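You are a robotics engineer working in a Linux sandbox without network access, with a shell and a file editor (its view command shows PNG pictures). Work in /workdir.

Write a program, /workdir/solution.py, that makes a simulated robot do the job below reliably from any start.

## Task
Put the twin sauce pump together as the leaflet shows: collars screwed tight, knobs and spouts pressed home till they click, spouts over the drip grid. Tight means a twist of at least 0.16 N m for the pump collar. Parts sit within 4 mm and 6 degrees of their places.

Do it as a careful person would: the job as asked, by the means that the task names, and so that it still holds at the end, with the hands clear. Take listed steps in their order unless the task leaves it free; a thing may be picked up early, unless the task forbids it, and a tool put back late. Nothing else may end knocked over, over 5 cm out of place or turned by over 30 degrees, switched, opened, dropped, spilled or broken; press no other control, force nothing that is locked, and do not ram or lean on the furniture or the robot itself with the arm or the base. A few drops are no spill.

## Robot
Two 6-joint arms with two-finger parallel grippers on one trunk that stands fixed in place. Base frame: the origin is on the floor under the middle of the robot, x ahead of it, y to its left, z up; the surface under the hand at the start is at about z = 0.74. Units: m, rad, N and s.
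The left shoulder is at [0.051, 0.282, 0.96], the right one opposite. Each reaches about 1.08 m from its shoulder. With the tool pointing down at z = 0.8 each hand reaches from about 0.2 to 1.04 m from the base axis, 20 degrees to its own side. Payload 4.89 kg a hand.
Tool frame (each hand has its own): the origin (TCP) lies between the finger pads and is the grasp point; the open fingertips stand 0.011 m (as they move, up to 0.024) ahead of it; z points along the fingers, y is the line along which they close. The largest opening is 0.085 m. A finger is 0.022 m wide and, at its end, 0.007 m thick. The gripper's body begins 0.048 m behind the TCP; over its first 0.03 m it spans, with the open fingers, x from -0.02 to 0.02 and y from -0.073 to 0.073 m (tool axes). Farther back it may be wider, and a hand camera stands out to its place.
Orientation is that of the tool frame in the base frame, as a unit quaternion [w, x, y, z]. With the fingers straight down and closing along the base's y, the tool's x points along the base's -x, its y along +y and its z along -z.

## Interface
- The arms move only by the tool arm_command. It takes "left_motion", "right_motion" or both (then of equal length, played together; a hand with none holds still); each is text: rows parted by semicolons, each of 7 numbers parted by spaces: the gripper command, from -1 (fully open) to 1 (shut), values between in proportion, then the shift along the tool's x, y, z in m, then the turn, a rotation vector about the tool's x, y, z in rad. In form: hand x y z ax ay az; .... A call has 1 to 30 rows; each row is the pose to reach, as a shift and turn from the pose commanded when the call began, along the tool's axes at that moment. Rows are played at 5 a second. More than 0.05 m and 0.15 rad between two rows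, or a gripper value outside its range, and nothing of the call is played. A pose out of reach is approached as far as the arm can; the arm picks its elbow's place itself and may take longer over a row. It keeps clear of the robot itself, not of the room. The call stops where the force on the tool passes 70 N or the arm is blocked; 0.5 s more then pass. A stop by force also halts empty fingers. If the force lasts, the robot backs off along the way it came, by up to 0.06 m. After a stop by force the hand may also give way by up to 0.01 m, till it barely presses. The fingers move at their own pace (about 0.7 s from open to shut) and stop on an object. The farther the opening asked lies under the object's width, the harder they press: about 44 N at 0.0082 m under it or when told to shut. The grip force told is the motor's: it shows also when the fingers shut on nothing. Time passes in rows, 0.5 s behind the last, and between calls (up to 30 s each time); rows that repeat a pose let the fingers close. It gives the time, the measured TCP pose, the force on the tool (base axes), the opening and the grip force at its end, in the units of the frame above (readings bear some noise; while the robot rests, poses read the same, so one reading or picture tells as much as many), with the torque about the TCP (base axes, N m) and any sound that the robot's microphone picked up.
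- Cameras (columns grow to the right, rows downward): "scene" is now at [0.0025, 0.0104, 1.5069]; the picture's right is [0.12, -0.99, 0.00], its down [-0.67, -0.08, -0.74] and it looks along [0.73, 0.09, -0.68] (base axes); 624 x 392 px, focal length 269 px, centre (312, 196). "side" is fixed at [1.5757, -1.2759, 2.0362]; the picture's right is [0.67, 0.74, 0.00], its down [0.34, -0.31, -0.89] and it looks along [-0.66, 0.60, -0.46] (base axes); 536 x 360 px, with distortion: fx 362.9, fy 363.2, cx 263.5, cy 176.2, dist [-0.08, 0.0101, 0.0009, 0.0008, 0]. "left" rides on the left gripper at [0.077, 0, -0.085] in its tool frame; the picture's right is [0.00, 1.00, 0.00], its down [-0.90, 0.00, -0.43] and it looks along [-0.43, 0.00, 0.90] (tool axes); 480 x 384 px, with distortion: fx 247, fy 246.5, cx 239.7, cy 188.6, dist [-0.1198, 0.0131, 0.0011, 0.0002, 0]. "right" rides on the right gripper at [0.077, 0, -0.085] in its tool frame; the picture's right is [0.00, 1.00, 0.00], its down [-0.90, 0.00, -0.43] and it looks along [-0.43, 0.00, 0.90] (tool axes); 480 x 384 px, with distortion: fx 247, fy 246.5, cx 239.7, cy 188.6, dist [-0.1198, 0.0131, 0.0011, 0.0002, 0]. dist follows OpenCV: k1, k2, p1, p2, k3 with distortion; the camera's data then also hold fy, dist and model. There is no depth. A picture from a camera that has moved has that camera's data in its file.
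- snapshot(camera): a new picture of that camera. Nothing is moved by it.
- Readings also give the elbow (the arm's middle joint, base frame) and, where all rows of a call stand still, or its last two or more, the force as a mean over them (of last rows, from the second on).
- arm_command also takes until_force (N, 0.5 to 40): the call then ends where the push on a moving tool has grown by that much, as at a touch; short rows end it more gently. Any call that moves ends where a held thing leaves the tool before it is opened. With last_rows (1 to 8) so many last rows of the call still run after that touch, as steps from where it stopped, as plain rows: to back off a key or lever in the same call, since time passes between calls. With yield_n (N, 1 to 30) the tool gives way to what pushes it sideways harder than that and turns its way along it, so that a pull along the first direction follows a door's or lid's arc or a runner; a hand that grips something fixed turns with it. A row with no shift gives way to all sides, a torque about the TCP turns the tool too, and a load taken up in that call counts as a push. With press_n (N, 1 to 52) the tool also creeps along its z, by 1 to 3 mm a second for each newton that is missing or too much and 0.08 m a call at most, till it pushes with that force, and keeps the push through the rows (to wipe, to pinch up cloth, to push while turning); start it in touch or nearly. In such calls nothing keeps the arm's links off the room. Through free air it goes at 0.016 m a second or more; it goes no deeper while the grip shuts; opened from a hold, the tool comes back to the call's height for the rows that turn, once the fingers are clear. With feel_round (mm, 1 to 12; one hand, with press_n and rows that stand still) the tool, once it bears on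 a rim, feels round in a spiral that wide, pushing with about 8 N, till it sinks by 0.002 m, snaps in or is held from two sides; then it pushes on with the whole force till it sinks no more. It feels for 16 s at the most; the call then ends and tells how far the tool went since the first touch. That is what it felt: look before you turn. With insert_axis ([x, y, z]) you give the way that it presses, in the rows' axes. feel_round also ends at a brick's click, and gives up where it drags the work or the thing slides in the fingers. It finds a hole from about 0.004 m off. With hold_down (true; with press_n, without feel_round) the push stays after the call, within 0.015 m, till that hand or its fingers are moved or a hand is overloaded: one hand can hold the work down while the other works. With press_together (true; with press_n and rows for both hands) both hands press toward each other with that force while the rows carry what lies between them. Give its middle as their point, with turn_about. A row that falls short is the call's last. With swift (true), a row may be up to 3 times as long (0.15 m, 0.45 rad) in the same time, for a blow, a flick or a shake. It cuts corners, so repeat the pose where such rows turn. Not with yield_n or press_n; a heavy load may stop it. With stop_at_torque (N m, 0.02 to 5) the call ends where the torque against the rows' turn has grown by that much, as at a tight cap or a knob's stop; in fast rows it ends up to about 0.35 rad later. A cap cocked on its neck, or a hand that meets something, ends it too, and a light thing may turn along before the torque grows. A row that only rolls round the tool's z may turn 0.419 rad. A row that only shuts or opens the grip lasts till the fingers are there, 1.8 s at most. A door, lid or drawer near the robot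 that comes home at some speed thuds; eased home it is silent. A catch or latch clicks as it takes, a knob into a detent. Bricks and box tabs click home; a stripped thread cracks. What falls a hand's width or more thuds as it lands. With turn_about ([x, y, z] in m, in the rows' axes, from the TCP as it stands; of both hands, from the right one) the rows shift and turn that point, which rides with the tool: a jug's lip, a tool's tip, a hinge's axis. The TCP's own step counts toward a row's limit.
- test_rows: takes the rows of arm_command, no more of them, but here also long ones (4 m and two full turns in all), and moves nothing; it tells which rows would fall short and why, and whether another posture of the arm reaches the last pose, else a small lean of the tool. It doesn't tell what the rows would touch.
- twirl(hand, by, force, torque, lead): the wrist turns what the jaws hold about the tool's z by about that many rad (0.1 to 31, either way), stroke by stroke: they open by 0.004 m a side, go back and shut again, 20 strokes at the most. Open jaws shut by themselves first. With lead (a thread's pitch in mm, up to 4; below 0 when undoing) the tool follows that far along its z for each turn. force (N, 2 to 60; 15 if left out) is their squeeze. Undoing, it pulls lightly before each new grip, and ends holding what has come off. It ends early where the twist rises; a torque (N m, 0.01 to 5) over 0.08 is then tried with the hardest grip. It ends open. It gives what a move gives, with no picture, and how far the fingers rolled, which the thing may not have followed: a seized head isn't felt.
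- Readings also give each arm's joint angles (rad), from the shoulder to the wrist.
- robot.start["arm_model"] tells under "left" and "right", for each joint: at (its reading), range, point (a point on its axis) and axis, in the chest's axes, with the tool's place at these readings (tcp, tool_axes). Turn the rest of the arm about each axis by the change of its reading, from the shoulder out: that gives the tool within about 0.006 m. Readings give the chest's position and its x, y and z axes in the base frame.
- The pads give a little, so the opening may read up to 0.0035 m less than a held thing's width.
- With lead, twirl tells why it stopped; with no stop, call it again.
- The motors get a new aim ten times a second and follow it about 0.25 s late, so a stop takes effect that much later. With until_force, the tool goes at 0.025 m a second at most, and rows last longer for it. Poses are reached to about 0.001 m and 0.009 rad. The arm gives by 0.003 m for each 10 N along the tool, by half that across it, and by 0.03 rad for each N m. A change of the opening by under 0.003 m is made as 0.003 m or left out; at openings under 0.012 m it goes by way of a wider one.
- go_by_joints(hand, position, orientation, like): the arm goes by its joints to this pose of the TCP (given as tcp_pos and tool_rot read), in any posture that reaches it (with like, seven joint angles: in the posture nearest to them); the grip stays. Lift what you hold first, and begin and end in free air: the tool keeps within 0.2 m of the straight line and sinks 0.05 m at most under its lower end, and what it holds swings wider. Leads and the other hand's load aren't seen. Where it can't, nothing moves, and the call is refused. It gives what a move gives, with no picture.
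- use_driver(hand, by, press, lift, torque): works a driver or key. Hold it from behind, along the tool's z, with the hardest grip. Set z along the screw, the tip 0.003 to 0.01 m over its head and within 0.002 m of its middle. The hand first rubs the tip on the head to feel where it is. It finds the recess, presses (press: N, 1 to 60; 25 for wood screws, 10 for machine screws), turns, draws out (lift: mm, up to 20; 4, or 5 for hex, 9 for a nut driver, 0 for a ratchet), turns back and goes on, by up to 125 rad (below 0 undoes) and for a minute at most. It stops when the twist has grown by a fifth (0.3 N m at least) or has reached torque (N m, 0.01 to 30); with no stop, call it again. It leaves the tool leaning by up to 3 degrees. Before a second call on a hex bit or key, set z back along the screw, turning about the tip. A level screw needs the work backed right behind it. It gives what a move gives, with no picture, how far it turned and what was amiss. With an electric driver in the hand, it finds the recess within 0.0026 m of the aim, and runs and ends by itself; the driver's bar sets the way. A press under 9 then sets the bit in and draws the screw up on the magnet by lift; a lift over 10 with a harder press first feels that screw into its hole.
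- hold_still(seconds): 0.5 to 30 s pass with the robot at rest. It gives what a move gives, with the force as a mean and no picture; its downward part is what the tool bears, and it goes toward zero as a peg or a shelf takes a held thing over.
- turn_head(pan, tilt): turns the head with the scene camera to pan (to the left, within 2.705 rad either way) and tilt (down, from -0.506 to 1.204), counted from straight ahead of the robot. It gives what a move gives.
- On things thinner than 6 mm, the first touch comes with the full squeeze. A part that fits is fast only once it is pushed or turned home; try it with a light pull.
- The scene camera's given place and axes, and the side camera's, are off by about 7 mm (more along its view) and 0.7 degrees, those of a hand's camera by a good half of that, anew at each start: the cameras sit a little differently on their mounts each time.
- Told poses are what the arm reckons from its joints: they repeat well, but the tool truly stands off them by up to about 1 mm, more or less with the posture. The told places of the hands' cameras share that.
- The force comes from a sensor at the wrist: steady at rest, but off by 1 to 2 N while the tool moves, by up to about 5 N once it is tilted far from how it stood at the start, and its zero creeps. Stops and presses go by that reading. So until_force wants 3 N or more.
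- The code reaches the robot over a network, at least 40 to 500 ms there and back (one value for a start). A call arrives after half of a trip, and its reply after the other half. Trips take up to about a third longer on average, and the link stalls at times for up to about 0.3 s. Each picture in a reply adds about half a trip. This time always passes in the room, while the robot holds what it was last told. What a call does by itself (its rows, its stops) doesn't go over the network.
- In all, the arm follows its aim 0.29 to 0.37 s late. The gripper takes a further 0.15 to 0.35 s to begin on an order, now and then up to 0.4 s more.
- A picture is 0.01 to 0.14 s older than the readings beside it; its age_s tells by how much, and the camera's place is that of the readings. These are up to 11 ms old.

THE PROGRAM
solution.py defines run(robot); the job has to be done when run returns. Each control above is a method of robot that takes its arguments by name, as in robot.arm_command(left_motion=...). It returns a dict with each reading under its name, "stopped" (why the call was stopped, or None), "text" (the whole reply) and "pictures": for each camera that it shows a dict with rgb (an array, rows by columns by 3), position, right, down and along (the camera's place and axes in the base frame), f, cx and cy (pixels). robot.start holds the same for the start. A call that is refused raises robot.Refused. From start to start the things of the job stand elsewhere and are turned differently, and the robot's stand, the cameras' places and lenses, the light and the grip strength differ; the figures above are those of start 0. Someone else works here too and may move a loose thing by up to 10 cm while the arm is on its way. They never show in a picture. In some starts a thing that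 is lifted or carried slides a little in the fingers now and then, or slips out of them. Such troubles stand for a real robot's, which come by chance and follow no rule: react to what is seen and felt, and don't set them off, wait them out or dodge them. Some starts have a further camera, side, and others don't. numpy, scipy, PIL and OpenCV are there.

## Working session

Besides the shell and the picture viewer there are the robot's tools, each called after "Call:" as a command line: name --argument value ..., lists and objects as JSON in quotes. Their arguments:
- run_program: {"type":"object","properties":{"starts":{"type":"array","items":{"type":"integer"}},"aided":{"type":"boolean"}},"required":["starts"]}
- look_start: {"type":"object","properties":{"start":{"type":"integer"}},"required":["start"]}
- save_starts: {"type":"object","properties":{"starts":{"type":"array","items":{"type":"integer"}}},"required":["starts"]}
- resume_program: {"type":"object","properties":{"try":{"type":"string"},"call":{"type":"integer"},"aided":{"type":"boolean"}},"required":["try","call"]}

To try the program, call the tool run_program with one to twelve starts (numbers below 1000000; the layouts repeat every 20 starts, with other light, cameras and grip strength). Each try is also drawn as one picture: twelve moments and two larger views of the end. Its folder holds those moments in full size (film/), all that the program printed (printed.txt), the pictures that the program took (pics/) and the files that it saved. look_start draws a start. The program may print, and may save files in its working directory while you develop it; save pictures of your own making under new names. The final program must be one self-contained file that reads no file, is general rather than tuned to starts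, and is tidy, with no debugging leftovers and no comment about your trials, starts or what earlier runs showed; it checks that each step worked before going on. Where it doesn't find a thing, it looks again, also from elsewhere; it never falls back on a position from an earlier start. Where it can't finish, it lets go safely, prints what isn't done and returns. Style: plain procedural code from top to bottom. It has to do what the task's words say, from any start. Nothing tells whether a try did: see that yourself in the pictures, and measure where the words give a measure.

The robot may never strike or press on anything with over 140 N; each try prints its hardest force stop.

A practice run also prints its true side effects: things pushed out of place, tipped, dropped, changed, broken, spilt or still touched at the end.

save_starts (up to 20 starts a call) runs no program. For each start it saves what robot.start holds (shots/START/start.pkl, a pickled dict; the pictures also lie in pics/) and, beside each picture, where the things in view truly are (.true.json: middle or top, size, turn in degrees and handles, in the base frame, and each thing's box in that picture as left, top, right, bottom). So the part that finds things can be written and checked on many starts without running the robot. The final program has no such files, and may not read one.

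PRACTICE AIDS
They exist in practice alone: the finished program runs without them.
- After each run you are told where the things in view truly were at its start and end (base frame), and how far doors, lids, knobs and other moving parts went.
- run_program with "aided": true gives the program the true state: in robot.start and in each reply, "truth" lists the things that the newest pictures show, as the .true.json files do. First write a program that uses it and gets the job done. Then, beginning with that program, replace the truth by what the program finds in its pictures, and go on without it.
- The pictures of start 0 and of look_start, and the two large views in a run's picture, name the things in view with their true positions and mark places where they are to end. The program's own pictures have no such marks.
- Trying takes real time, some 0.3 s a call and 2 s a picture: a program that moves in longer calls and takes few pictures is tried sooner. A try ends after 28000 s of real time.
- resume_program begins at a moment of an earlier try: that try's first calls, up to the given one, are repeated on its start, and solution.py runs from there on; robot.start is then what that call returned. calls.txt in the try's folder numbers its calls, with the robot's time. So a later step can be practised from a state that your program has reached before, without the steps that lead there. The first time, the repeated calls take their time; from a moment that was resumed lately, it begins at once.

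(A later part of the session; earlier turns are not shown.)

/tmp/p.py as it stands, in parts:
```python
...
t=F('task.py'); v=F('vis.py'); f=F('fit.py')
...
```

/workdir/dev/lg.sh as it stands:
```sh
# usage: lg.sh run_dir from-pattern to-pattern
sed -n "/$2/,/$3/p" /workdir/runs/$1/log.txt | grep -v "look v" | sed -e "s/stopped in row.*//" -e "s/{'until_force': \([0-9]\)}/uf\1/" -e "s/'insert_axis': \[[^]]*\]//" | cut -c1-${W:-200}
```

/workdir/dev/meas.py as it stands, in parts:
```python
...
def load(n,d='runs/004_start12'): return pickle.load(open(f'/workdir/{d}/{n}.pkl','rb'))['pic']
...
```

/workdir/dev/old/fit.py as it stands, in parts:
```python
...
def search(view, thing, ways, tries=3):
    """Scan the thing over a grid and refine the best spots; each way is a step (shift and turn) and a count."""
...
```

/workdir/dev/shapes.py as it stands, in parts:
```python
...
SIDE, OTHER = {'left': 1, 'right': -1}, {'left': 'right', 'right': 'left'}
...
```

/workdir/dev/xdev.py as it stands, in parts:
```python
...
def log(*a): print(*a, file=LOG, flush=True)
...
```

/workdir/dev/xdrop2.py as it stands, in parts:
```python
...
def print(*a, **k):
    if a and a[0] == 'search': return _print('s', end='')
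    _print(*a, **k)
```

Call:
run_program --starts '[8,9,10,11,12,13]' --aided true

```text
start 8: the program ran to its end; ended at 2628 s after 1259 calls; force stops 0; side effects: pump spout on the floor; pump plunger on the floor; pump spout on the floor; picture: runs/031_start8/film.png
truly, at the start (base frame, m): sauce pump station middle [0.916, 0.057, 0.815], turned -83.0 degrees; pump cylinder middle [0.909, 0.44, 0.788], turned -90.0 degrees; valve ball middle [0.748, 0.356, 0.753], turned -90.0 degrees; pump spring middle [0.829, 0.441, 0.766], turned -90.0 degrees; pump plunger middle [0.908, 0.355, 0.791], turned -90.0 degrees; portion ring middle [0.749, 0.441, 0.751], turned -90.0 degrees; ketchup sign middle [0.748, 0.271, 0.765], turned -90.0 degrees; pump cylinder middle [0.91, -0.17, 0.788], turned -90.0 degrees; valve ball middle [0.75, -0.255, 0.753], turned -90.0 degrees; pump spring middle [0.83, -0.17, 0.766], turned -90.0 degrees; pump plunger middle [0.91, -0.255, 0.791], turned -90.0 degrees; portion ring middle [0.75, -0.17, 0.751], turned -90.0 degrees; mustard sign middle [0.75, -0.34, 0.765], turned -90.0 degrees; drip pan middle [0.683, 0.357, 0.754], turned -90.0 degrees; drip grid middle [0.685, -0.255, 0.76], turned -90.0 degrees; pump collar middle [0.828, 0.356, 0.752], turned -90.0 degrees
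truly, at the end (base frame, m): sauce pump station middle [0.909, 0.057, 0.815], turned -87.0 degrees; pump cylinder middle [0.956, 0.124, 0.848], turned -87.0 degrees; pump plunger middle [0.957, 0.124, 0.9], turned 83.0 degrees; portion ring middle [0.957, 0.124, 0.903], turned -87.0 degrees; ketchup sign middle [1.003, 0.127, 0.896], turned -87.0 degrees; pump cylinder middle [0.962, -0.006, 0.848], turned -78.0 degrees; pump spring middle [0.961, -0.006, 0.83], turned -87.0 degrees; pump plunger middle [0.445, 0.113, 0.011], turned 60.0 degrees; portion ring middle [0.75, -0.17, 0.751], turned -90.0 degrees; mustard sign middle [1.008, -0.003, 0.896], turned -87.0 degrees; drip pan middle [0.842, 0.053, 0.764], turned -87.0 degrees; drip grid middle [0.843, 0.055, 0.774], turned -88.0 degrees; pump collar middle [0.956, 0.124, 0.888], turned -81.0 degrees; red pump knob middle [0.957, 0.124, 0.95], turned -87.0 degrees; pump spout middle [-0.536, -0.757, 0.006], turned 35.0 degrees; pump collar middle [0.83, -0.255, 0.752], turned -90.0 degrees
s.sssdrop left plunger ok 283
.sssdrop right plunger FAILED the right plunger is not to be found
s.sslide left spout [0.  0.  4.3]
s.sdrop left spout FAILED the left spout is not to be found
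.sdrop right spout FAILED the right spout lies where the hand cannot take it
All parts are fitted.

start 9: the program ran to its end; ended at 2652 s after 1199 calls; force stops 0; side effects: pump plunger on the floor; pump spout on the floor; pump spout on the floor; picture: runs/031_start9/film.png
truly, at the start (base frame, m): sauce pump station middle [0.905, 0.051, 0.815], turned -89.0 degrees; pump cylinder middle [0.91, 0.44, 0.788], turned -90.0 degrees; valve ball middle [0.75, 0.355, 0.753], turned -90.0 degrees; pump spring middle [0.83, 0.44, 0.766], turned -90.0 degrees; pump plunger middle [0.91, 0.355, 0.791], turned -90.0 degrees; portion ring middle [0.75, 0.44, 0.751], turned -90.0 degrees; ketchup sign middle [0.75, 0.27, 0.765], turned -90.0 degrees; pump cylinder middle [0.91, -0.17, 0.788], turned -90.0 degrees; valve ball middle [0.75, -0.255, 0.753], turned -90.0 degrees; pump spring middle [0.83, -0.17, 0.766], turned -90.0 degrees; pump plunger middle [0.91, -0.255, 0.791], turned -90.0 degrees; portion ring middle [0.75, -0.17, 0.751], turned -90.0 degrees; mustard sign middle [0.75, -0.34, 0.765], turned -90.0 degrees; drip pan middle [0.685, 0.355, 0.754], turned -90.0 degrees; drip grid middle [0.685, -0.255, 0.76], turned -90.0 degrees; pump collar middle [0.83, 0.355, 0.752], turned -90.0 degrees
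truly, at the end (base frame, m): sauce pump station middle [0.9, 0.051, 0.815], turned -89.0 degrees; pump cylinder middle [0.948, 0.118, 0.848], turned -88.0 degrees; pump plunger middle [0.613, 0.142, 0.011], turned 84.0 degrees; portion ring middle [0.75, 0.44, 0.751], turned -90.0 degrees; ketchup sign middle [0.996, 0.118, 0.896], turned -89.0 degrees; pump cylinder middle [0.951, -0.013, 0.848], turned -90.0 degrees; pump plunger middle [0.951, -0.013, 0.9], turned 97.0 degrees; portion ring middle [0.95, -0.013, 0.903], turned -89.0 degrees; mustard sign middle [0.996, -0.012, 0.896], turned -89.0 degrees; drip pan middle [0.832, 0.05, 0.764], turned -89.0 degrees; drip grid middle [0.832, 0.051, 0.774], turned -89.0 degrees; pump collar middle [0.83, 0.355, 0.752], turned -90.0 degrees; red pump knob middle [0.807, 0.27, 0.756], turned -90.0 degrees; pump collar middle [0.951, -0.013, 0.888], turned -80.0 degrees; yellow pump knob middle [0.951, -0.013, 0.95], turned -89.0 degrees; pump spout middle [0.026, -0.853, 0.006], turned -135.0 degrees
.not seated left plunger
sdrop left plunger FAILED the left plunger is not to be found
.sssdrop right plunger ok 302
s.sdrop left spout FAILED the left spout lies where the hand cannot take it
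.ssSLIP call 1004 [array([717.3,  52.8, 949.2])] stopped in row 6 (right hand):
slide right spout [-15.6   0.  -24.3]
ss.sdrop right spout FAILED the right spout lies where the hand cannot take it
All parts are fitted.

start 10: the program ran to its end; ended at 2673 s after 1166 calls; force stops 0; side effects: pump spout on the floor; picture: runs/031_start10/film.png
truly, at the start (base frame, m): sauce pump station middle [0.942, 0.054, 0.815], turned -84.0 degrees; pump cylinder middle [0.91, 0.44, 0.788], turned -90.0 degrees; valve ball middle [0.75, 0.355, 0.753], turned -90.0 degrees; pump spring middle [0.83, 0.44, 0.766], turned -90.0 degrees; pump plunger middle [0.91, 0.355, 0.791], turned -90.0 degrees; portion ring middle [0.75, 0.44, 0.751], turned -90.0 degrees; ketchup sign middle [0.75, 0.27, 0.765], turned -90.0 degrees; pump cylinder middle [0.91, -0.17, 0.788], turned -90.0 degrees; valve ball middle [0.75, -0.255, 0.753], turned -90.0 degrees; pump spring middle [0.83, -0.17, 0.766], turned -90.0 degrees; pump plunger middle [0.91, -0.255, 0.791], turned -90.0 degrees; portion ring middle [0.75, -0.17, 0.751], turned -90.0 degrees; mustard sign middle [0.75, -0.34, 0.765], turned -90.0 degrees; drip pan middle [0.685, 0.355, 0.754], turned -90.0 degrees; drip grid middle [0.685, -0.255, 0.76], turned -90.0 degrees; pump collar middle [0.83, 0.355, 0.752], turned -90.0 degrees
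truly, at the end (base frame, m): sauce pump station middle [0.937, 0.057, 0.815], turned -88.0 degrees; pump cylinder middle [0.985, 0.125, 0.848], turned -87.0 degrees; pump plunger middle [0.818, 0.352, 0.807], turned -89.0 degrees; portion ring middle [0.75, 0.44, 0.751], turned -90.0 degrees; ketchup sign middle [1.031, 0.126, 0.896], turned -88.0 degrees; pump cylinder middle [0.989, -0.007, 0.848], turned -89.0 degrees; pump spring middle [0.989, -0.006, 0.83], turned -88.0 degrees; pump plunger middle [0.969, -0.247, 0.756], turned -83.0 degrees; portion ring middle [0.75, -0.17, 0.751], turned -90.0 degrees; mustard sign middle [1.035, -0.004, 0.896], turned -88.0 degrees; drip pan middle [0.87, 0.054, 0.764], turned -88.0 degrees; drip grid middle [0.868, 0.055, 0.774], turned -88.0 degrees; pump collar middle [0.83, 0.355, 0.752], turned -90.0 degrees; red pump knob middle [0.807, 0.27, 0.756], turned -90.0 degrees; pump spout middle [0.354, 0.389, 0.006], turned -87.0 degrees; pump collar middle [0.83, -0.255, 0.752], turned -90.0 degrees
.sdrop left plunger FAILED the left plunger is not to be found
.ssssssssdrop right plunger FAILED the right plunger could not be brought to its place
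.sdrop left spout FAILED the left spout is not to be found
.sss.ssslide right spout [5.1 0.  5.5]
drop right spout ok 618
All parts are fitted.

start 11: the program ran to its end; ended at 3267 s after 1528 calls; force stops 0; side effects: pump spout on the floor; picture: runs/031_start11/film.png
truly, at the start (base frame, m): sauce pump station middle [0.892, 0.059, 0.815], turned -88.0 degrees; pump cylinder middle [0.91, 0.44, 0.788], turned -90.0 degrees; valve ball middle [0.75, 0.355, 0.753], turned -90.0 degrees; pump spring middle [0.83, 0.44, 0.766], turned -90.0 degrees; pump plunger middle [0.91, 0.355, 0.791], turned -90.0 degrees; portion ring middle [0.75, 0.44, 0.751], turned -90.0 degrees; ketchup sign middle [0.75, 0.27, 0.765], turned -90.0 degrees; pump cylinder middle [0.915, -0.17, 0.788], turned -90.0 degrees; valve ball middle [0.755, -0.255, 0.753], turned -90.0 degrees; pump spring middle [0.835, -0.17, 0.766], turned -90.0 degrees; pump plunger middle [0.915, -0.255, 0.791], turned -90.0 degrees; portion ring middle [0.755, -0.17, 0.751], turned -90.0 degrees; mustard sign middle [0.755, -0.34, 0.765], turned -90.0 degrees; drip pan middle [0.685, 0.355, 0.754], turned -90.0 degrees; drip grid middle [0.69, -0.255, 0.76], turned -90.0 degrees; pump collar middle [0.83, 0.355, 0.752], turned -90.0 degrees
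truly, at the end (base frame, m): sauce pump station middle [0.885, 0.057, 0.815], turned -91.0 degrees; pump cylinder middle [0.935, 0.12, 0.848], turned -90.0 degrees; pump spring middle [0.935, 0.12, 0.83], turned -91.0 degrees; pump plunger middle [0.936, 0.121, 0.9], turned -122.0 degrees; portion ring middle [0.936, 0.121, 0.903], turned -91.0 degrees; ketchup sign middle [0.977, 0.118, 0.89], turned -91.0 degrees; pump cylinder middle [0.934, -0.008, 0.848], turned -91.0 degrees; pump plunger middle [0.933, -0.009, 0.9], turned -112.0 degrees; portion ring middle [0.934, -0.009, 0.903], turned -90.0 degrees; mustard sign middle [0.98, -0.01, 0.896], turned -91.0 degrees; drip pan middle [0.818, 0.057, 0.764], turned -91.0 degrees; drip grid middle [0.818, 0.058, 0.774], turned -91.0 degrees; pump collar middle [0.936, 0.121, 0.888], turned -84.0 degrees; red pump knob middle [0.936, 0.121, 0.95], turned -90.0 degrees; pump spout middle [0.904, 0.055, 0.881], turned 5.0 degrees; pump collar middle [0.934, -0.009, 0.888], turned -83.0 degrees
.not seated left plunger
ssdrop left plunger ok 209
.ssdrop right plunger ok 192
not seated left sign
s.ss.ssssssdrop left spout FAILED the left spout could not be brought to its place
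.s.ssdrop right spout FAILED the right spout lies where the hand cannot take it
All parts are fitted.

start 12: the program ran to its end; ended at 2971 s after 1426 calls; force stops 0; side effects: pump spout on the floor; picture: runs/031_start12/film.png
truly, at the start (base frame, m): sauce pump station middle [0.877, 0.049, 0.815], turned -93.0 degrees; pump cylinder middle [0.91, 0.44, 0.788], turned -90.0 degrees; valve ball middle [0.75, 0.355, 0.753], turned -90.0 degrees; pump spring middle [0.83, 0.44, 0.766], turned -90.0 degrees; pump plunger middle [0.91, 0.355, 0.791], turned -90.0 degrees; portion ring middle [0.75, 0.44, 0.751], turned -90.0 degrees; ketchup sign middle [0.75, 0.27, 0.765], turned -90.0 degrees; pump cylinder middle [0.906, -0.167, 0.788], turned -87.0 degrees; valve ball middle [0.751, -0.261, 0.753], turned -87.0 degrees; pump spring middle [0.826, -0.172, 0.766], turned -87.0 degrees; pump plunger middle [0.911, -0.252, 0.791], turned -87.0 degrees; portion ring middle [0.746, -0.176, 0.751], turned -87.0 degrees; mustard sign middle [0.755, -0.346, 0.765], turned -87.0 degrees; drip pan middle [0.685, 0.355, 0.754], turned -90.0 degrees; drip grid middle [0.686, -0.264, 0.76], turned -87.0 degrees; pump collar middle [0.83, 0.355, 0.752], turned -90.0 degrees
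truly, at the end (base frame, m): sauce pump station middle [0.871, 0.051, 0.815], turned -91.0 degrees; pump cylinder middle [0.922, 0.114, 0.848], turned -92.0 degrees; pump plunger middle [0.922, 0.114, 0.9], turned 48.0 degrees; portion ring middle [0.922, 0.114, 0.903], turned -91.0 degrees; ketchup sign middle [0.969, 0.114, 0.896], turned -91.0 degrees; pump cylinder middle [0.92, -0.015, 0.848], turned -91.0 degrees; pump spring middle [0.918, -0.015, 0.83], turned -79.0 degrees; pump plunger middle [0.92, -0.014, 0.9], turned -89.0 degrees; portion ring middle [0.92, -0.014, 0.903], turned -92.0 degrees; mustard sign middle [0.965, -0.016, 0.896], turned -91.0 degrees; drip pan middle [0.804, 0.051, 0.764], turned -91.0 degrees; drip grid middle [0.804, 0.053, 0.774], turned -91.0 degrees; pump collar middle [0.922, 0.115, 0.888], turned -84.0 degrees; red pump knob middle [0.922, 0.114, 0.95], turned -74.0 degrees; pump spout middle [0.687, 0.225, 0.755], turned 113.0 degrees; pump collar middle [0.919, -0.015, 0.888], turned 142.0 degrees
s.not seated left plunger
ssdrop left plunger ok 401
.sdrop right plunger ok 103
s.ssssssssdrop left spout FAILED the left spout could not be brought to its place
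.ssssssssdrop right spout FAILED the right spout could not be brought to its place
All parts are fitted.

start 13: the program ran to its end; ended at 2596 s after 1275 calls; force stops 0; side effects: none; picture: runs/031_start13/film.png
truly, at the start (base frame, m): sauce pump station middle [1.0, 0.056, 0.815], turned -80.0 degrees; pump cylinder middle [0.91, 0.44, 0.788], turned -90.0 degrees; valve ball middle [0.75, 0.355, 0.753], turned -90.0 degrees; pump spring middle [0.83, 0.44, 0.766], turned -90.0 degrees; pump plunger middle [0.91, 0.355, 0.791], turned -90.0 degrees; portion ring middle [0.75, 0.44, 0.751], turned -90.0 degrees; ketchup sign middle [0.75, 0.27, 0.765], turned -90.0 degrees; pump cylinder middle [0.916, -0.182, 0.788], turned -91.0 degrees; valve ball middle [0.755, -0.265, 0.753], turned -91.0 degrees; pump spring middle [0.836, -0.181, 0.766], turned -91.0 degrees; pump plunger middle [0.915, -0.267, 0.791], turned -91.0 degrees; portion ring middle [0.756, -0.18, 0.751], turned -91.0 degrees; mustard sign middle [0.754, -0.35, 0.765], turned -91.0 degrees; drip pan middle [0.685, 0.355, 0.754], turned -90.0 degrees; drip grid middle [0.69, -0.264, 0.76], turned -91.0 degrees; pump collar middle [0.83, 0.355, 0.752], turned -90.0 degrees
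truly, at the end (base frame, m): sauce pump station middle [1.0, 0.056, 0.815], turned -89.0 degrees; pump cylinder middle [1.049, 0.121, 0.848], turned -89.0 degrees; pump spring middle [1.05, 0.12, 0.83], turned -90.0 degrees; pump plunger middle [0.863, 0.303, 0.755], turned -23.0 degrees; portion ring middle [0.75, 0.44, 0.751], turned -90.0 degrees; ketchup sign middle [1.095, 0.122, 0.896], turned -89.0 degrees; pump cylinder middle [1.051, -0.007, 0.848], turned -90.0 degrees; pump spring middle [1.05, -0.006, 0.83], turned -89.0 degrees; pump plunger middle [1.051, -0.008, 0.9], turned -71.0 degrees; portion ring middle [1.05, -0.008, 0.903], turned -90.0 degrees; mustard sign middle [1.096, -0.007, 0.896], turned -89.0 degrees; drip pan middle [0.932, 0.054, 0.764], turned -90.0 degrees; drip grid middle [0.933, 0.056, 0.774], turned -90.0 degrees; pump collar middle [0.829, 0.356, 0.752], turned -90.0 degrees; red pump knob middle [0.796, 0.266, 0.756], turned -85.0 degrees; pump spout middle [0.961, 0.12, 0.916], turned -88.0 degrees
SLIP call 41 [array([787.1, 118.2, 901.5]), array([788. , -24.2, 903.7])] stopped in row 20 (right hand)
s.ssssssssdrop left plunger FAILED the left plunger could not be brought to its place
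.ssdrop right plunger ok 194
.sss.ssdrop left spout ok 534
.sdrop right spout FAILED the right spout is not to be found
All parts are fitted.
```

```bash
cd /workdir/dev; W=210 sh lg.sh 031_start11 "STEP left sign" "STEP right sign" | grep -v "NOVELTY\|CHANGED" | sed 's/ z \[.*//' | tr -s ' ' | head -40; sed -n '/STEP left sign/,/STEP right sign/p' ../runs/031_start11/log.txt | grep "look v" | head -8
```

```text
STEP left sign call 702 t 1381.5
 overview
 locate sign 0.008 [755.3 269.7 743.9] [ 0. 0. -0.3] s 0.57 m 0.57 n 62 | true [0.752, 0.27, 0.765] yaw -90.0 tilt 9
 710 left uf5 [754.9 269.4 835.4] F [0.5, -0.6, -0.6] o 0.0684 g 0.1 
 locate sign 0.008 [755. 269.9 743.9] [ 0. 0. -0.5] s 0.42 m 0.42 n 62 | true [0.752, 0.27, 0.765] yaw -90.0 tilt 9
 713 left uf5 [754.7 270.4 787.8] F [0.7, -0.2, -1.1] o 0.0684 g 0.0 
 take [-0.3 -0. 44.1] o 0.05 [-0. 0. -0.5]
 locate station 0.004 [738. 51. 740.4] [ 0. 0. -0.5] s 0.44 m 0.44 n 239 | true [0.738, 0.051, 0.815] yaw -90.0 tilt 0
 721 left uf5 [834.1 115.5 941.4] F [0.5, -0.7, -0.4] o 0.05 g 40.5 
 722 left uf5 [833.8 115.9 930.9] F [0.4, -0.8, -0.2] o 0.05 g 40.6 
 foot [ 95.7 65.7 146.4]
 723 left {'press_n': 8, 'feel_round': 4} [830.2 112.7 918.5] F [0.3, -0.5, 0.2] o 0.05 g 40.3 
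 foot [ 92.3 62.9 134. ]
 locate sign 0.003 [832.8 113.5 875.6] [ 0.1 0.4 -0.5] s 0.16 m 0.34 n 62 | true [0.828, 0.113, 0.896] yaw -90.0 tilt 9
 SEATED left sign False
 SEARCH left sign True
 overview
 FREE sign spot [755. 269.9 744. ] 4 mid [749.7 270.4 763.5] tilt 6 s 0.13 n 356 | true [0.828, 0.113, 0.896] yaw -90.0 tilt 9
 FREE sign spot [924.1 79.7 740. ] 3 mid [879.2 105. 755.5] tilt 50 s 0.07 n 267 | true [0.828, 0.113, 0.896] yaw -90.0 tilt 9
 FREE sign spot [830.9 124.2 874.5] 4 mid [831.9 114.8 895.4] tilt 3 s 0.36 n 356 | true [0.828, 0.113, 0.896] yaw -90.0 tilt 9
STEP right sign call 771 t 1559.5
   look v127 left call 705
   look v128 left call 708
   look v129 left call 711
   look v130 left call 719
   look v131 left call 728
   look v132 left call 732
   look v133 left call 735
   look v134 left call 739
```

```bash
cd /workdir/dev; cat > g36.py <<'E'
exec(open('lib.py').read())
for d in sorted(glob.glob('/workdir/runs/02[1-6]_*')+glob.glob('/workdir/runs/03[01]_*')):
    if not os.path.exists(d+'/log.txt'): continue
    L=open(d+'/log.txt').read().split('\n'); cur=None
    for i,l in enumerate(L):
        if l.startswith('STEP'): cur=l.split()[1:3]
        nat='held thing' in l and cur
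        if (l.startswith('  DROPPED') or nat) and cur[1] in ('spout','plunger','cylinder'):
            at=np.array(re.search(r'\[([^\]]*)\]',l).group(1).split(),float); res='?'
            looks=[]
            for m in L[i+1:]:
                if m.startswith(('STEP','  take [','END')): break
                if 'look v' in m: looks.append(int(m.split()[1][1:]))
            for n in looks[:14]:
                T=[t for t in pickle.load(open(f'{d}/v{n:03d}.pkl','rb'))['truth'] or [] if cur[1] in t['name'] and (t['tilt']>20 or (t['centre'][1]-0.05)*SIDE[cur[0]]>0)]
                if T: res=min(T,key=lambda t:np.hypot(t['centre'][0]-at[0]/1e3,t['centre'][1]-at[1]/1e3)); res=f"{res['centre']} tilt {res['tilt']} dist {np.hypot(res['centre'][0]*1e3-at[0],res['centre'][1]*1e3-at[1]):.0f}"; break
            print(cur[1],d[-11:].strip('/'),cur[0][0],'NAT' if nat else '   ',np.round(at).astype(int),res)
E
python g36.py | sort -s -k1,1
```

```text
cylinder 021_start0 l     [ 909  440 1006] [0.846, 0.408, 0.764] tilt 88 dist 71
cylinder 021_start0 r     [ 787  -19 1006] [0.783, -0.004, 0.921] tilt 26 dist 16
cylinder 021_start13 l     [ 910  439 1007] [0.854, 0.473, 0.767] tilt 83 dist 65
cylinder 021_start13 r     [ 886 -183 1007] [0.898, -0.103, 0.766] tilt 96 dist 81
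cylinder 021_start17 l     [ 783  275 1007] [0.781, 0.347, 0.788] tilt 0 dist 72
cylinder 021_start17 r     [ 795  -16 1011] [0.794, -0.014, 0.848] tilt 0 dist 2
cylinder 021_start22 l     [ 794  448 1008] [0.773, 0.836, 0.02] tilt 87 dist 388
cylinder 021_start22 r     [ 882 -170  980] [0.903, -0.171, 0.788] tilt 0 dist 21
cylinder 021_start7 l     [ 789  118 1009] [0.709, 0.241, 0.77] tilt 86 dist 147
cylinder 021_start7 r     [ 910 -170  896] [0.91, -0.172, 0.788] tilt 0 dist 2
cylinder 025_start2 r     [ 904 -170  890] ?
cylinder 025_start3 l     [910 440 894] ?
cylinder 026_start2 l     [ 799  450 1008] [0.951, 0.665, 0.02] tilt 87 dist 263
cylinder 026_start2 r     [ 904 -170  889] ?
cylinder 026_start3 l     [911 440 893] ?
cylinder 026_start5 l     [ 802  443 1006] [0.764, 0.468, 0.764] tilt 88 dist 46
cylinder 030_start3 l     [910 440 894] ?
cylinder 030_start6 l     [ 791  108 1007] [0.793, 0.2, 0.793] tilt 6 dist 92
cylinder 030_start6 r     [ 885 -184 1008] [0.882, -0.183, 0.788] tilt 0 dist 3
plunger 021_start0 l     [ 795  110 1015] [0.763, 0.147, 0.765] tilt 96 dist 49
plunger 021_start0 r     [ 774 -247 1012] [0.815, -0.317, 0.755] tilt 96 dist 81
plunger 021_start13 l     [ 790  110 1016] [0.79, 0.11, 0.801] tilt 0 dist 0
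plunger 021_start13 r     [ 796 -269 1013] [0.686, -0.292, 0.763] tilt 90 dist 113
plunger 021_start17 l     [910 355 895] [0.91, 0.355, 0.791] tilt 0 dist 0
plunger 021_start17 r     [ 908 -256  896] [0.907, -0.256, 0.791] tilt 0 dist 1
plunger 021_start22 l     [903 363 896] [0.903, 0.363, 0.791] tilt 0 dist 0
plunger 021_start22 r     [ 786 -255 1014] [0.713, -0.216, 0.755] tilt 96 dist 83
plunger 021_start7 l     [911 357 984] [0.91, 0.357, 0.791] tilt 0 dist 1
plunger 021_start7 r     [ 794 -258 1014] [0.762, -0.301, 0.755] tilt 96 dist 53
plunger 024_start27 l NAT [910 356 887] ?
plunger 025_start0 r     [ 812 -254 1013] [0.888, -0.256, 0.791] tilt 0 dist 76
plunger 025_start2 r     [ 785 -152 1014] [0.785, -0.225, 0.791] tilt 0 dist 73
plunger 026_start0 l     [909 355 895] ?
plunger 026_start3 l NAT [ 836  139 1029] [0.793, 0.171, 0.882] tilt 7 dist 54
plunger 026_start5 r     [ 810 -251 1015] [0.875, -0.253, 0.791] tilt 0 dist 65
plunger 030_start7 r     [ 912 -256  896] ?
plunger 031_start10 l     [ 780  351 1014] [0.818, 0.352, 0.807] tilt 0 dist 38
plunger 031_start10 r     [ 900 -255 1014] [0.969, -0.247, 0.756] tilt 96 dist 70
plunger 031_start11 l     [ 789  185 1014] [0.687, 0.259, 0.755] tilt 96 dist 126
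plunger 031_start11 r     [ 796 -255 1014] [0.945, -0.239, 0.758] tilt 92 dist 150
plunger 031_start12 l     [ 791  143 1014] [0.78, 0.218, 0.757] tilt 94 dist 76
plunger 031_start12 r     [ 911 -252  896] ?
plunger 031_start13 l     [ 910  355 1014] [0.864, 0.303, 0.755] tilt 96 dist 70
plunger 031_start13 r     [ 790 -266 1015] [0.945, -0.272, 0.758] tilt 92 dist 155
plunger 031_start8 l     [ 772  348 1012] [0.728, 0.335, 0.755] tilt 96 dist 46
plunger 031_start8 r     [ 798 -259 1014] [0.74, -0.263, 0.755] tilt 96 dist 58
plunger 031_start9 l     [ 785  151 1013] [0.613, 0.142, 0.011] tilt 96 dist 173
plunger 031_start9 r     [ 789 -256 1014] [0.722, -0.25, 0.757] tilt 98 dist 68
spout 021_start0 l     [731 114 995] ?
spout 021_start0 r     [722 -16 996] ?
spout 021_start13 l     [903 268 997] ?
spout 021_start13 r     [ 730 -155  998] ?
spout 021_start17 l     [903 268 986] ?
spout 021_start17 r NAT [ 916 -341  876] ?
spout 021_start22 l     [911 278 998] ?
spout 021_start22 r     [ 733 -340  998] ?
spout 021_start7 l     [785 270 997] ?
spout 021_start7 r     [726 -12 997] ?
spout 025_start0 l     [913 272 998] [0.899, 0.222, 0.75] tilt 79 dist 52
spout 025_start1 r     [ 912 -343  998] ?
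spout 025_start2 l     [911 278 968] ?
spout 025_start2 r     [ 915 -338  881] ?
spout 025_start3 l     [733 178 997] ?
spout 025_start5 r     [ 710 -334  996] ?
spout 026_start0 r     [ 912 -340  996] ?
spout 026_start2 l     [911 278 880] ?
spout 026_start3 l     [905 270 968] [0.882, 0.293, 0.75] tilt 90 dist 33
spout 026_start5 l     [767 272 998] [0.742, 0.201, 0.762] tilt 95 dist 75
spout 030_start2 l     [788 280 997] [0.719, 0.324, 0.756] tilt 90 dist 82
spout 030_start2 r     [ 721 -211  998] ?
spout 030_start3 l     [907 271 967] [0.876, 0.303, 0.75] tilt 90 dist 45
spout 030_start7 l     [787 273 998] [0.388, 0.172, 0.006] tilt 90 dist 412
spout 031_start10 l     [720 265 998] [0.354, 0.389, 0.006] tilt 90 dist 386
spout 031_start10 r     [ 912 -340  997] [0.354, 0.389, 0.006] tilt 90 dist 918
spout 031_start10 r     [ 727  -14 1063] [0.354, 0.389, 0.006] tilt 90 dist 549
spout 031_start11 l     [910 269 997] [0.687, 0.211, 0.755] tilt 86 dist 230
spout 031_start11 l     [ 726  113 1063] [0.636, 0.115, 0.782] tilt 95 dist 90
spout 031_start11 r     [ 721 -339  999] [0.758, 0.05, 0.881] tilt 90 dist 390
spout 031_start12 l     [727 124 997] [0.686, 0.223, 0.754] tilt 90 dist 107
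spout 031_start12 r     [ 716 -336  998] [0.686, 0.223, 0.754] tilt 90 dist 560
spout 031_start13 l     [813 269 998] [0.867, 0.271, 0.754] tilt 74 dist 54
spout 031_start13 l     [ 728  120 1008] ?
spout 031_start13 r     [ 917 -353  880] ?
spout 031_start8 l     [911 270 997] [0.927, 0.214, 0.75] tilt 80 dist 58
spout 031_start8 l     [ 718  114 1062] [-0.536, -0.757, 0.006] tilt 90 dist 1527
spout 031_start8 r     [ 736 -345  998] [-0.536, -0.757, 0.006] tilt 90 dist 1337
spout 031_start9 l     [722 116 999] [0.049, 0.565, 0.006] tilt 90 dist 809
spout 031_start9 r     [ 914 -340  997] [0.049, 0.565, 0.006] tilt 90 dist 1252
spout 031_start9 r NAT [717  53 949] ?
spout 031_start9 r     [ 726  -17 1062] [0.049, 0.565, 0.006] tilt 90 dist 893
```

```bash
cd /workdir; ls; ls dev | head -100; wc -l dev/vis.py dev/shapes.py dev/fit.py dev/mot.py dev/task.py; cat mk.sh
```

```text
__pycache__
bak
dev
mk.sh
pics
runs
shots
show.py
show2.py
solution.py
start0
base.py
bundle.py
cal12.npy
cam.py
dbg.py
e1.py
e10.py
e11.py
e2.py
e3.py
e4.py
e5.py
e6.py
e7.py
e8.py
e9.py
ed.py
f0.txt
f1.txt
fit.py
free0.pk
free1.pk
g1.py
g10.py
g11.py
g12.py
g13.py
g14.py
g15.py
g16.py
g17.py
g18.py
g19.py
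g2.py
g20.py
g21.py
g22.py
g23.py
g24.py
g25.py
g26.py
g27.py
g28.py
g29.py
g3.py
g30.py
g31.py
g32.py
g33.py
g34.py
g35.py
g36.py
g4.py
g5.py
g6.py
g7.py
g8.py
g9.py
kin.py
lg.sh
lib.py
lq.sh
m1.py
m2.py
m3.py
m4.py
m5.py
meas.py
mot.py
o0.txt
o1.txt
old
pf.py
q.py
ref.pk
shapes.py
sheet.py
sm.py
t1.py
t10.py
t2.py
t3.py
t4.py
t5.py
t6.py
t7.py
t8.py
t9.py
task.py
vis.py
x12.py
xdev.py
xdrop.py
xdrop2.py
xds.py
xe1.py
xe2.py
xneg.py
xpan.py
  177 dev/vis.py
  101 dev/shapes.py
  160 dev/fit.py
  149 dev/mot.py
  824 dev/task.py
 1411 total
cd /workdir/dev; cat vis.py shapes.py fit.py mot.py task.py "$@" > ../solution.py
```

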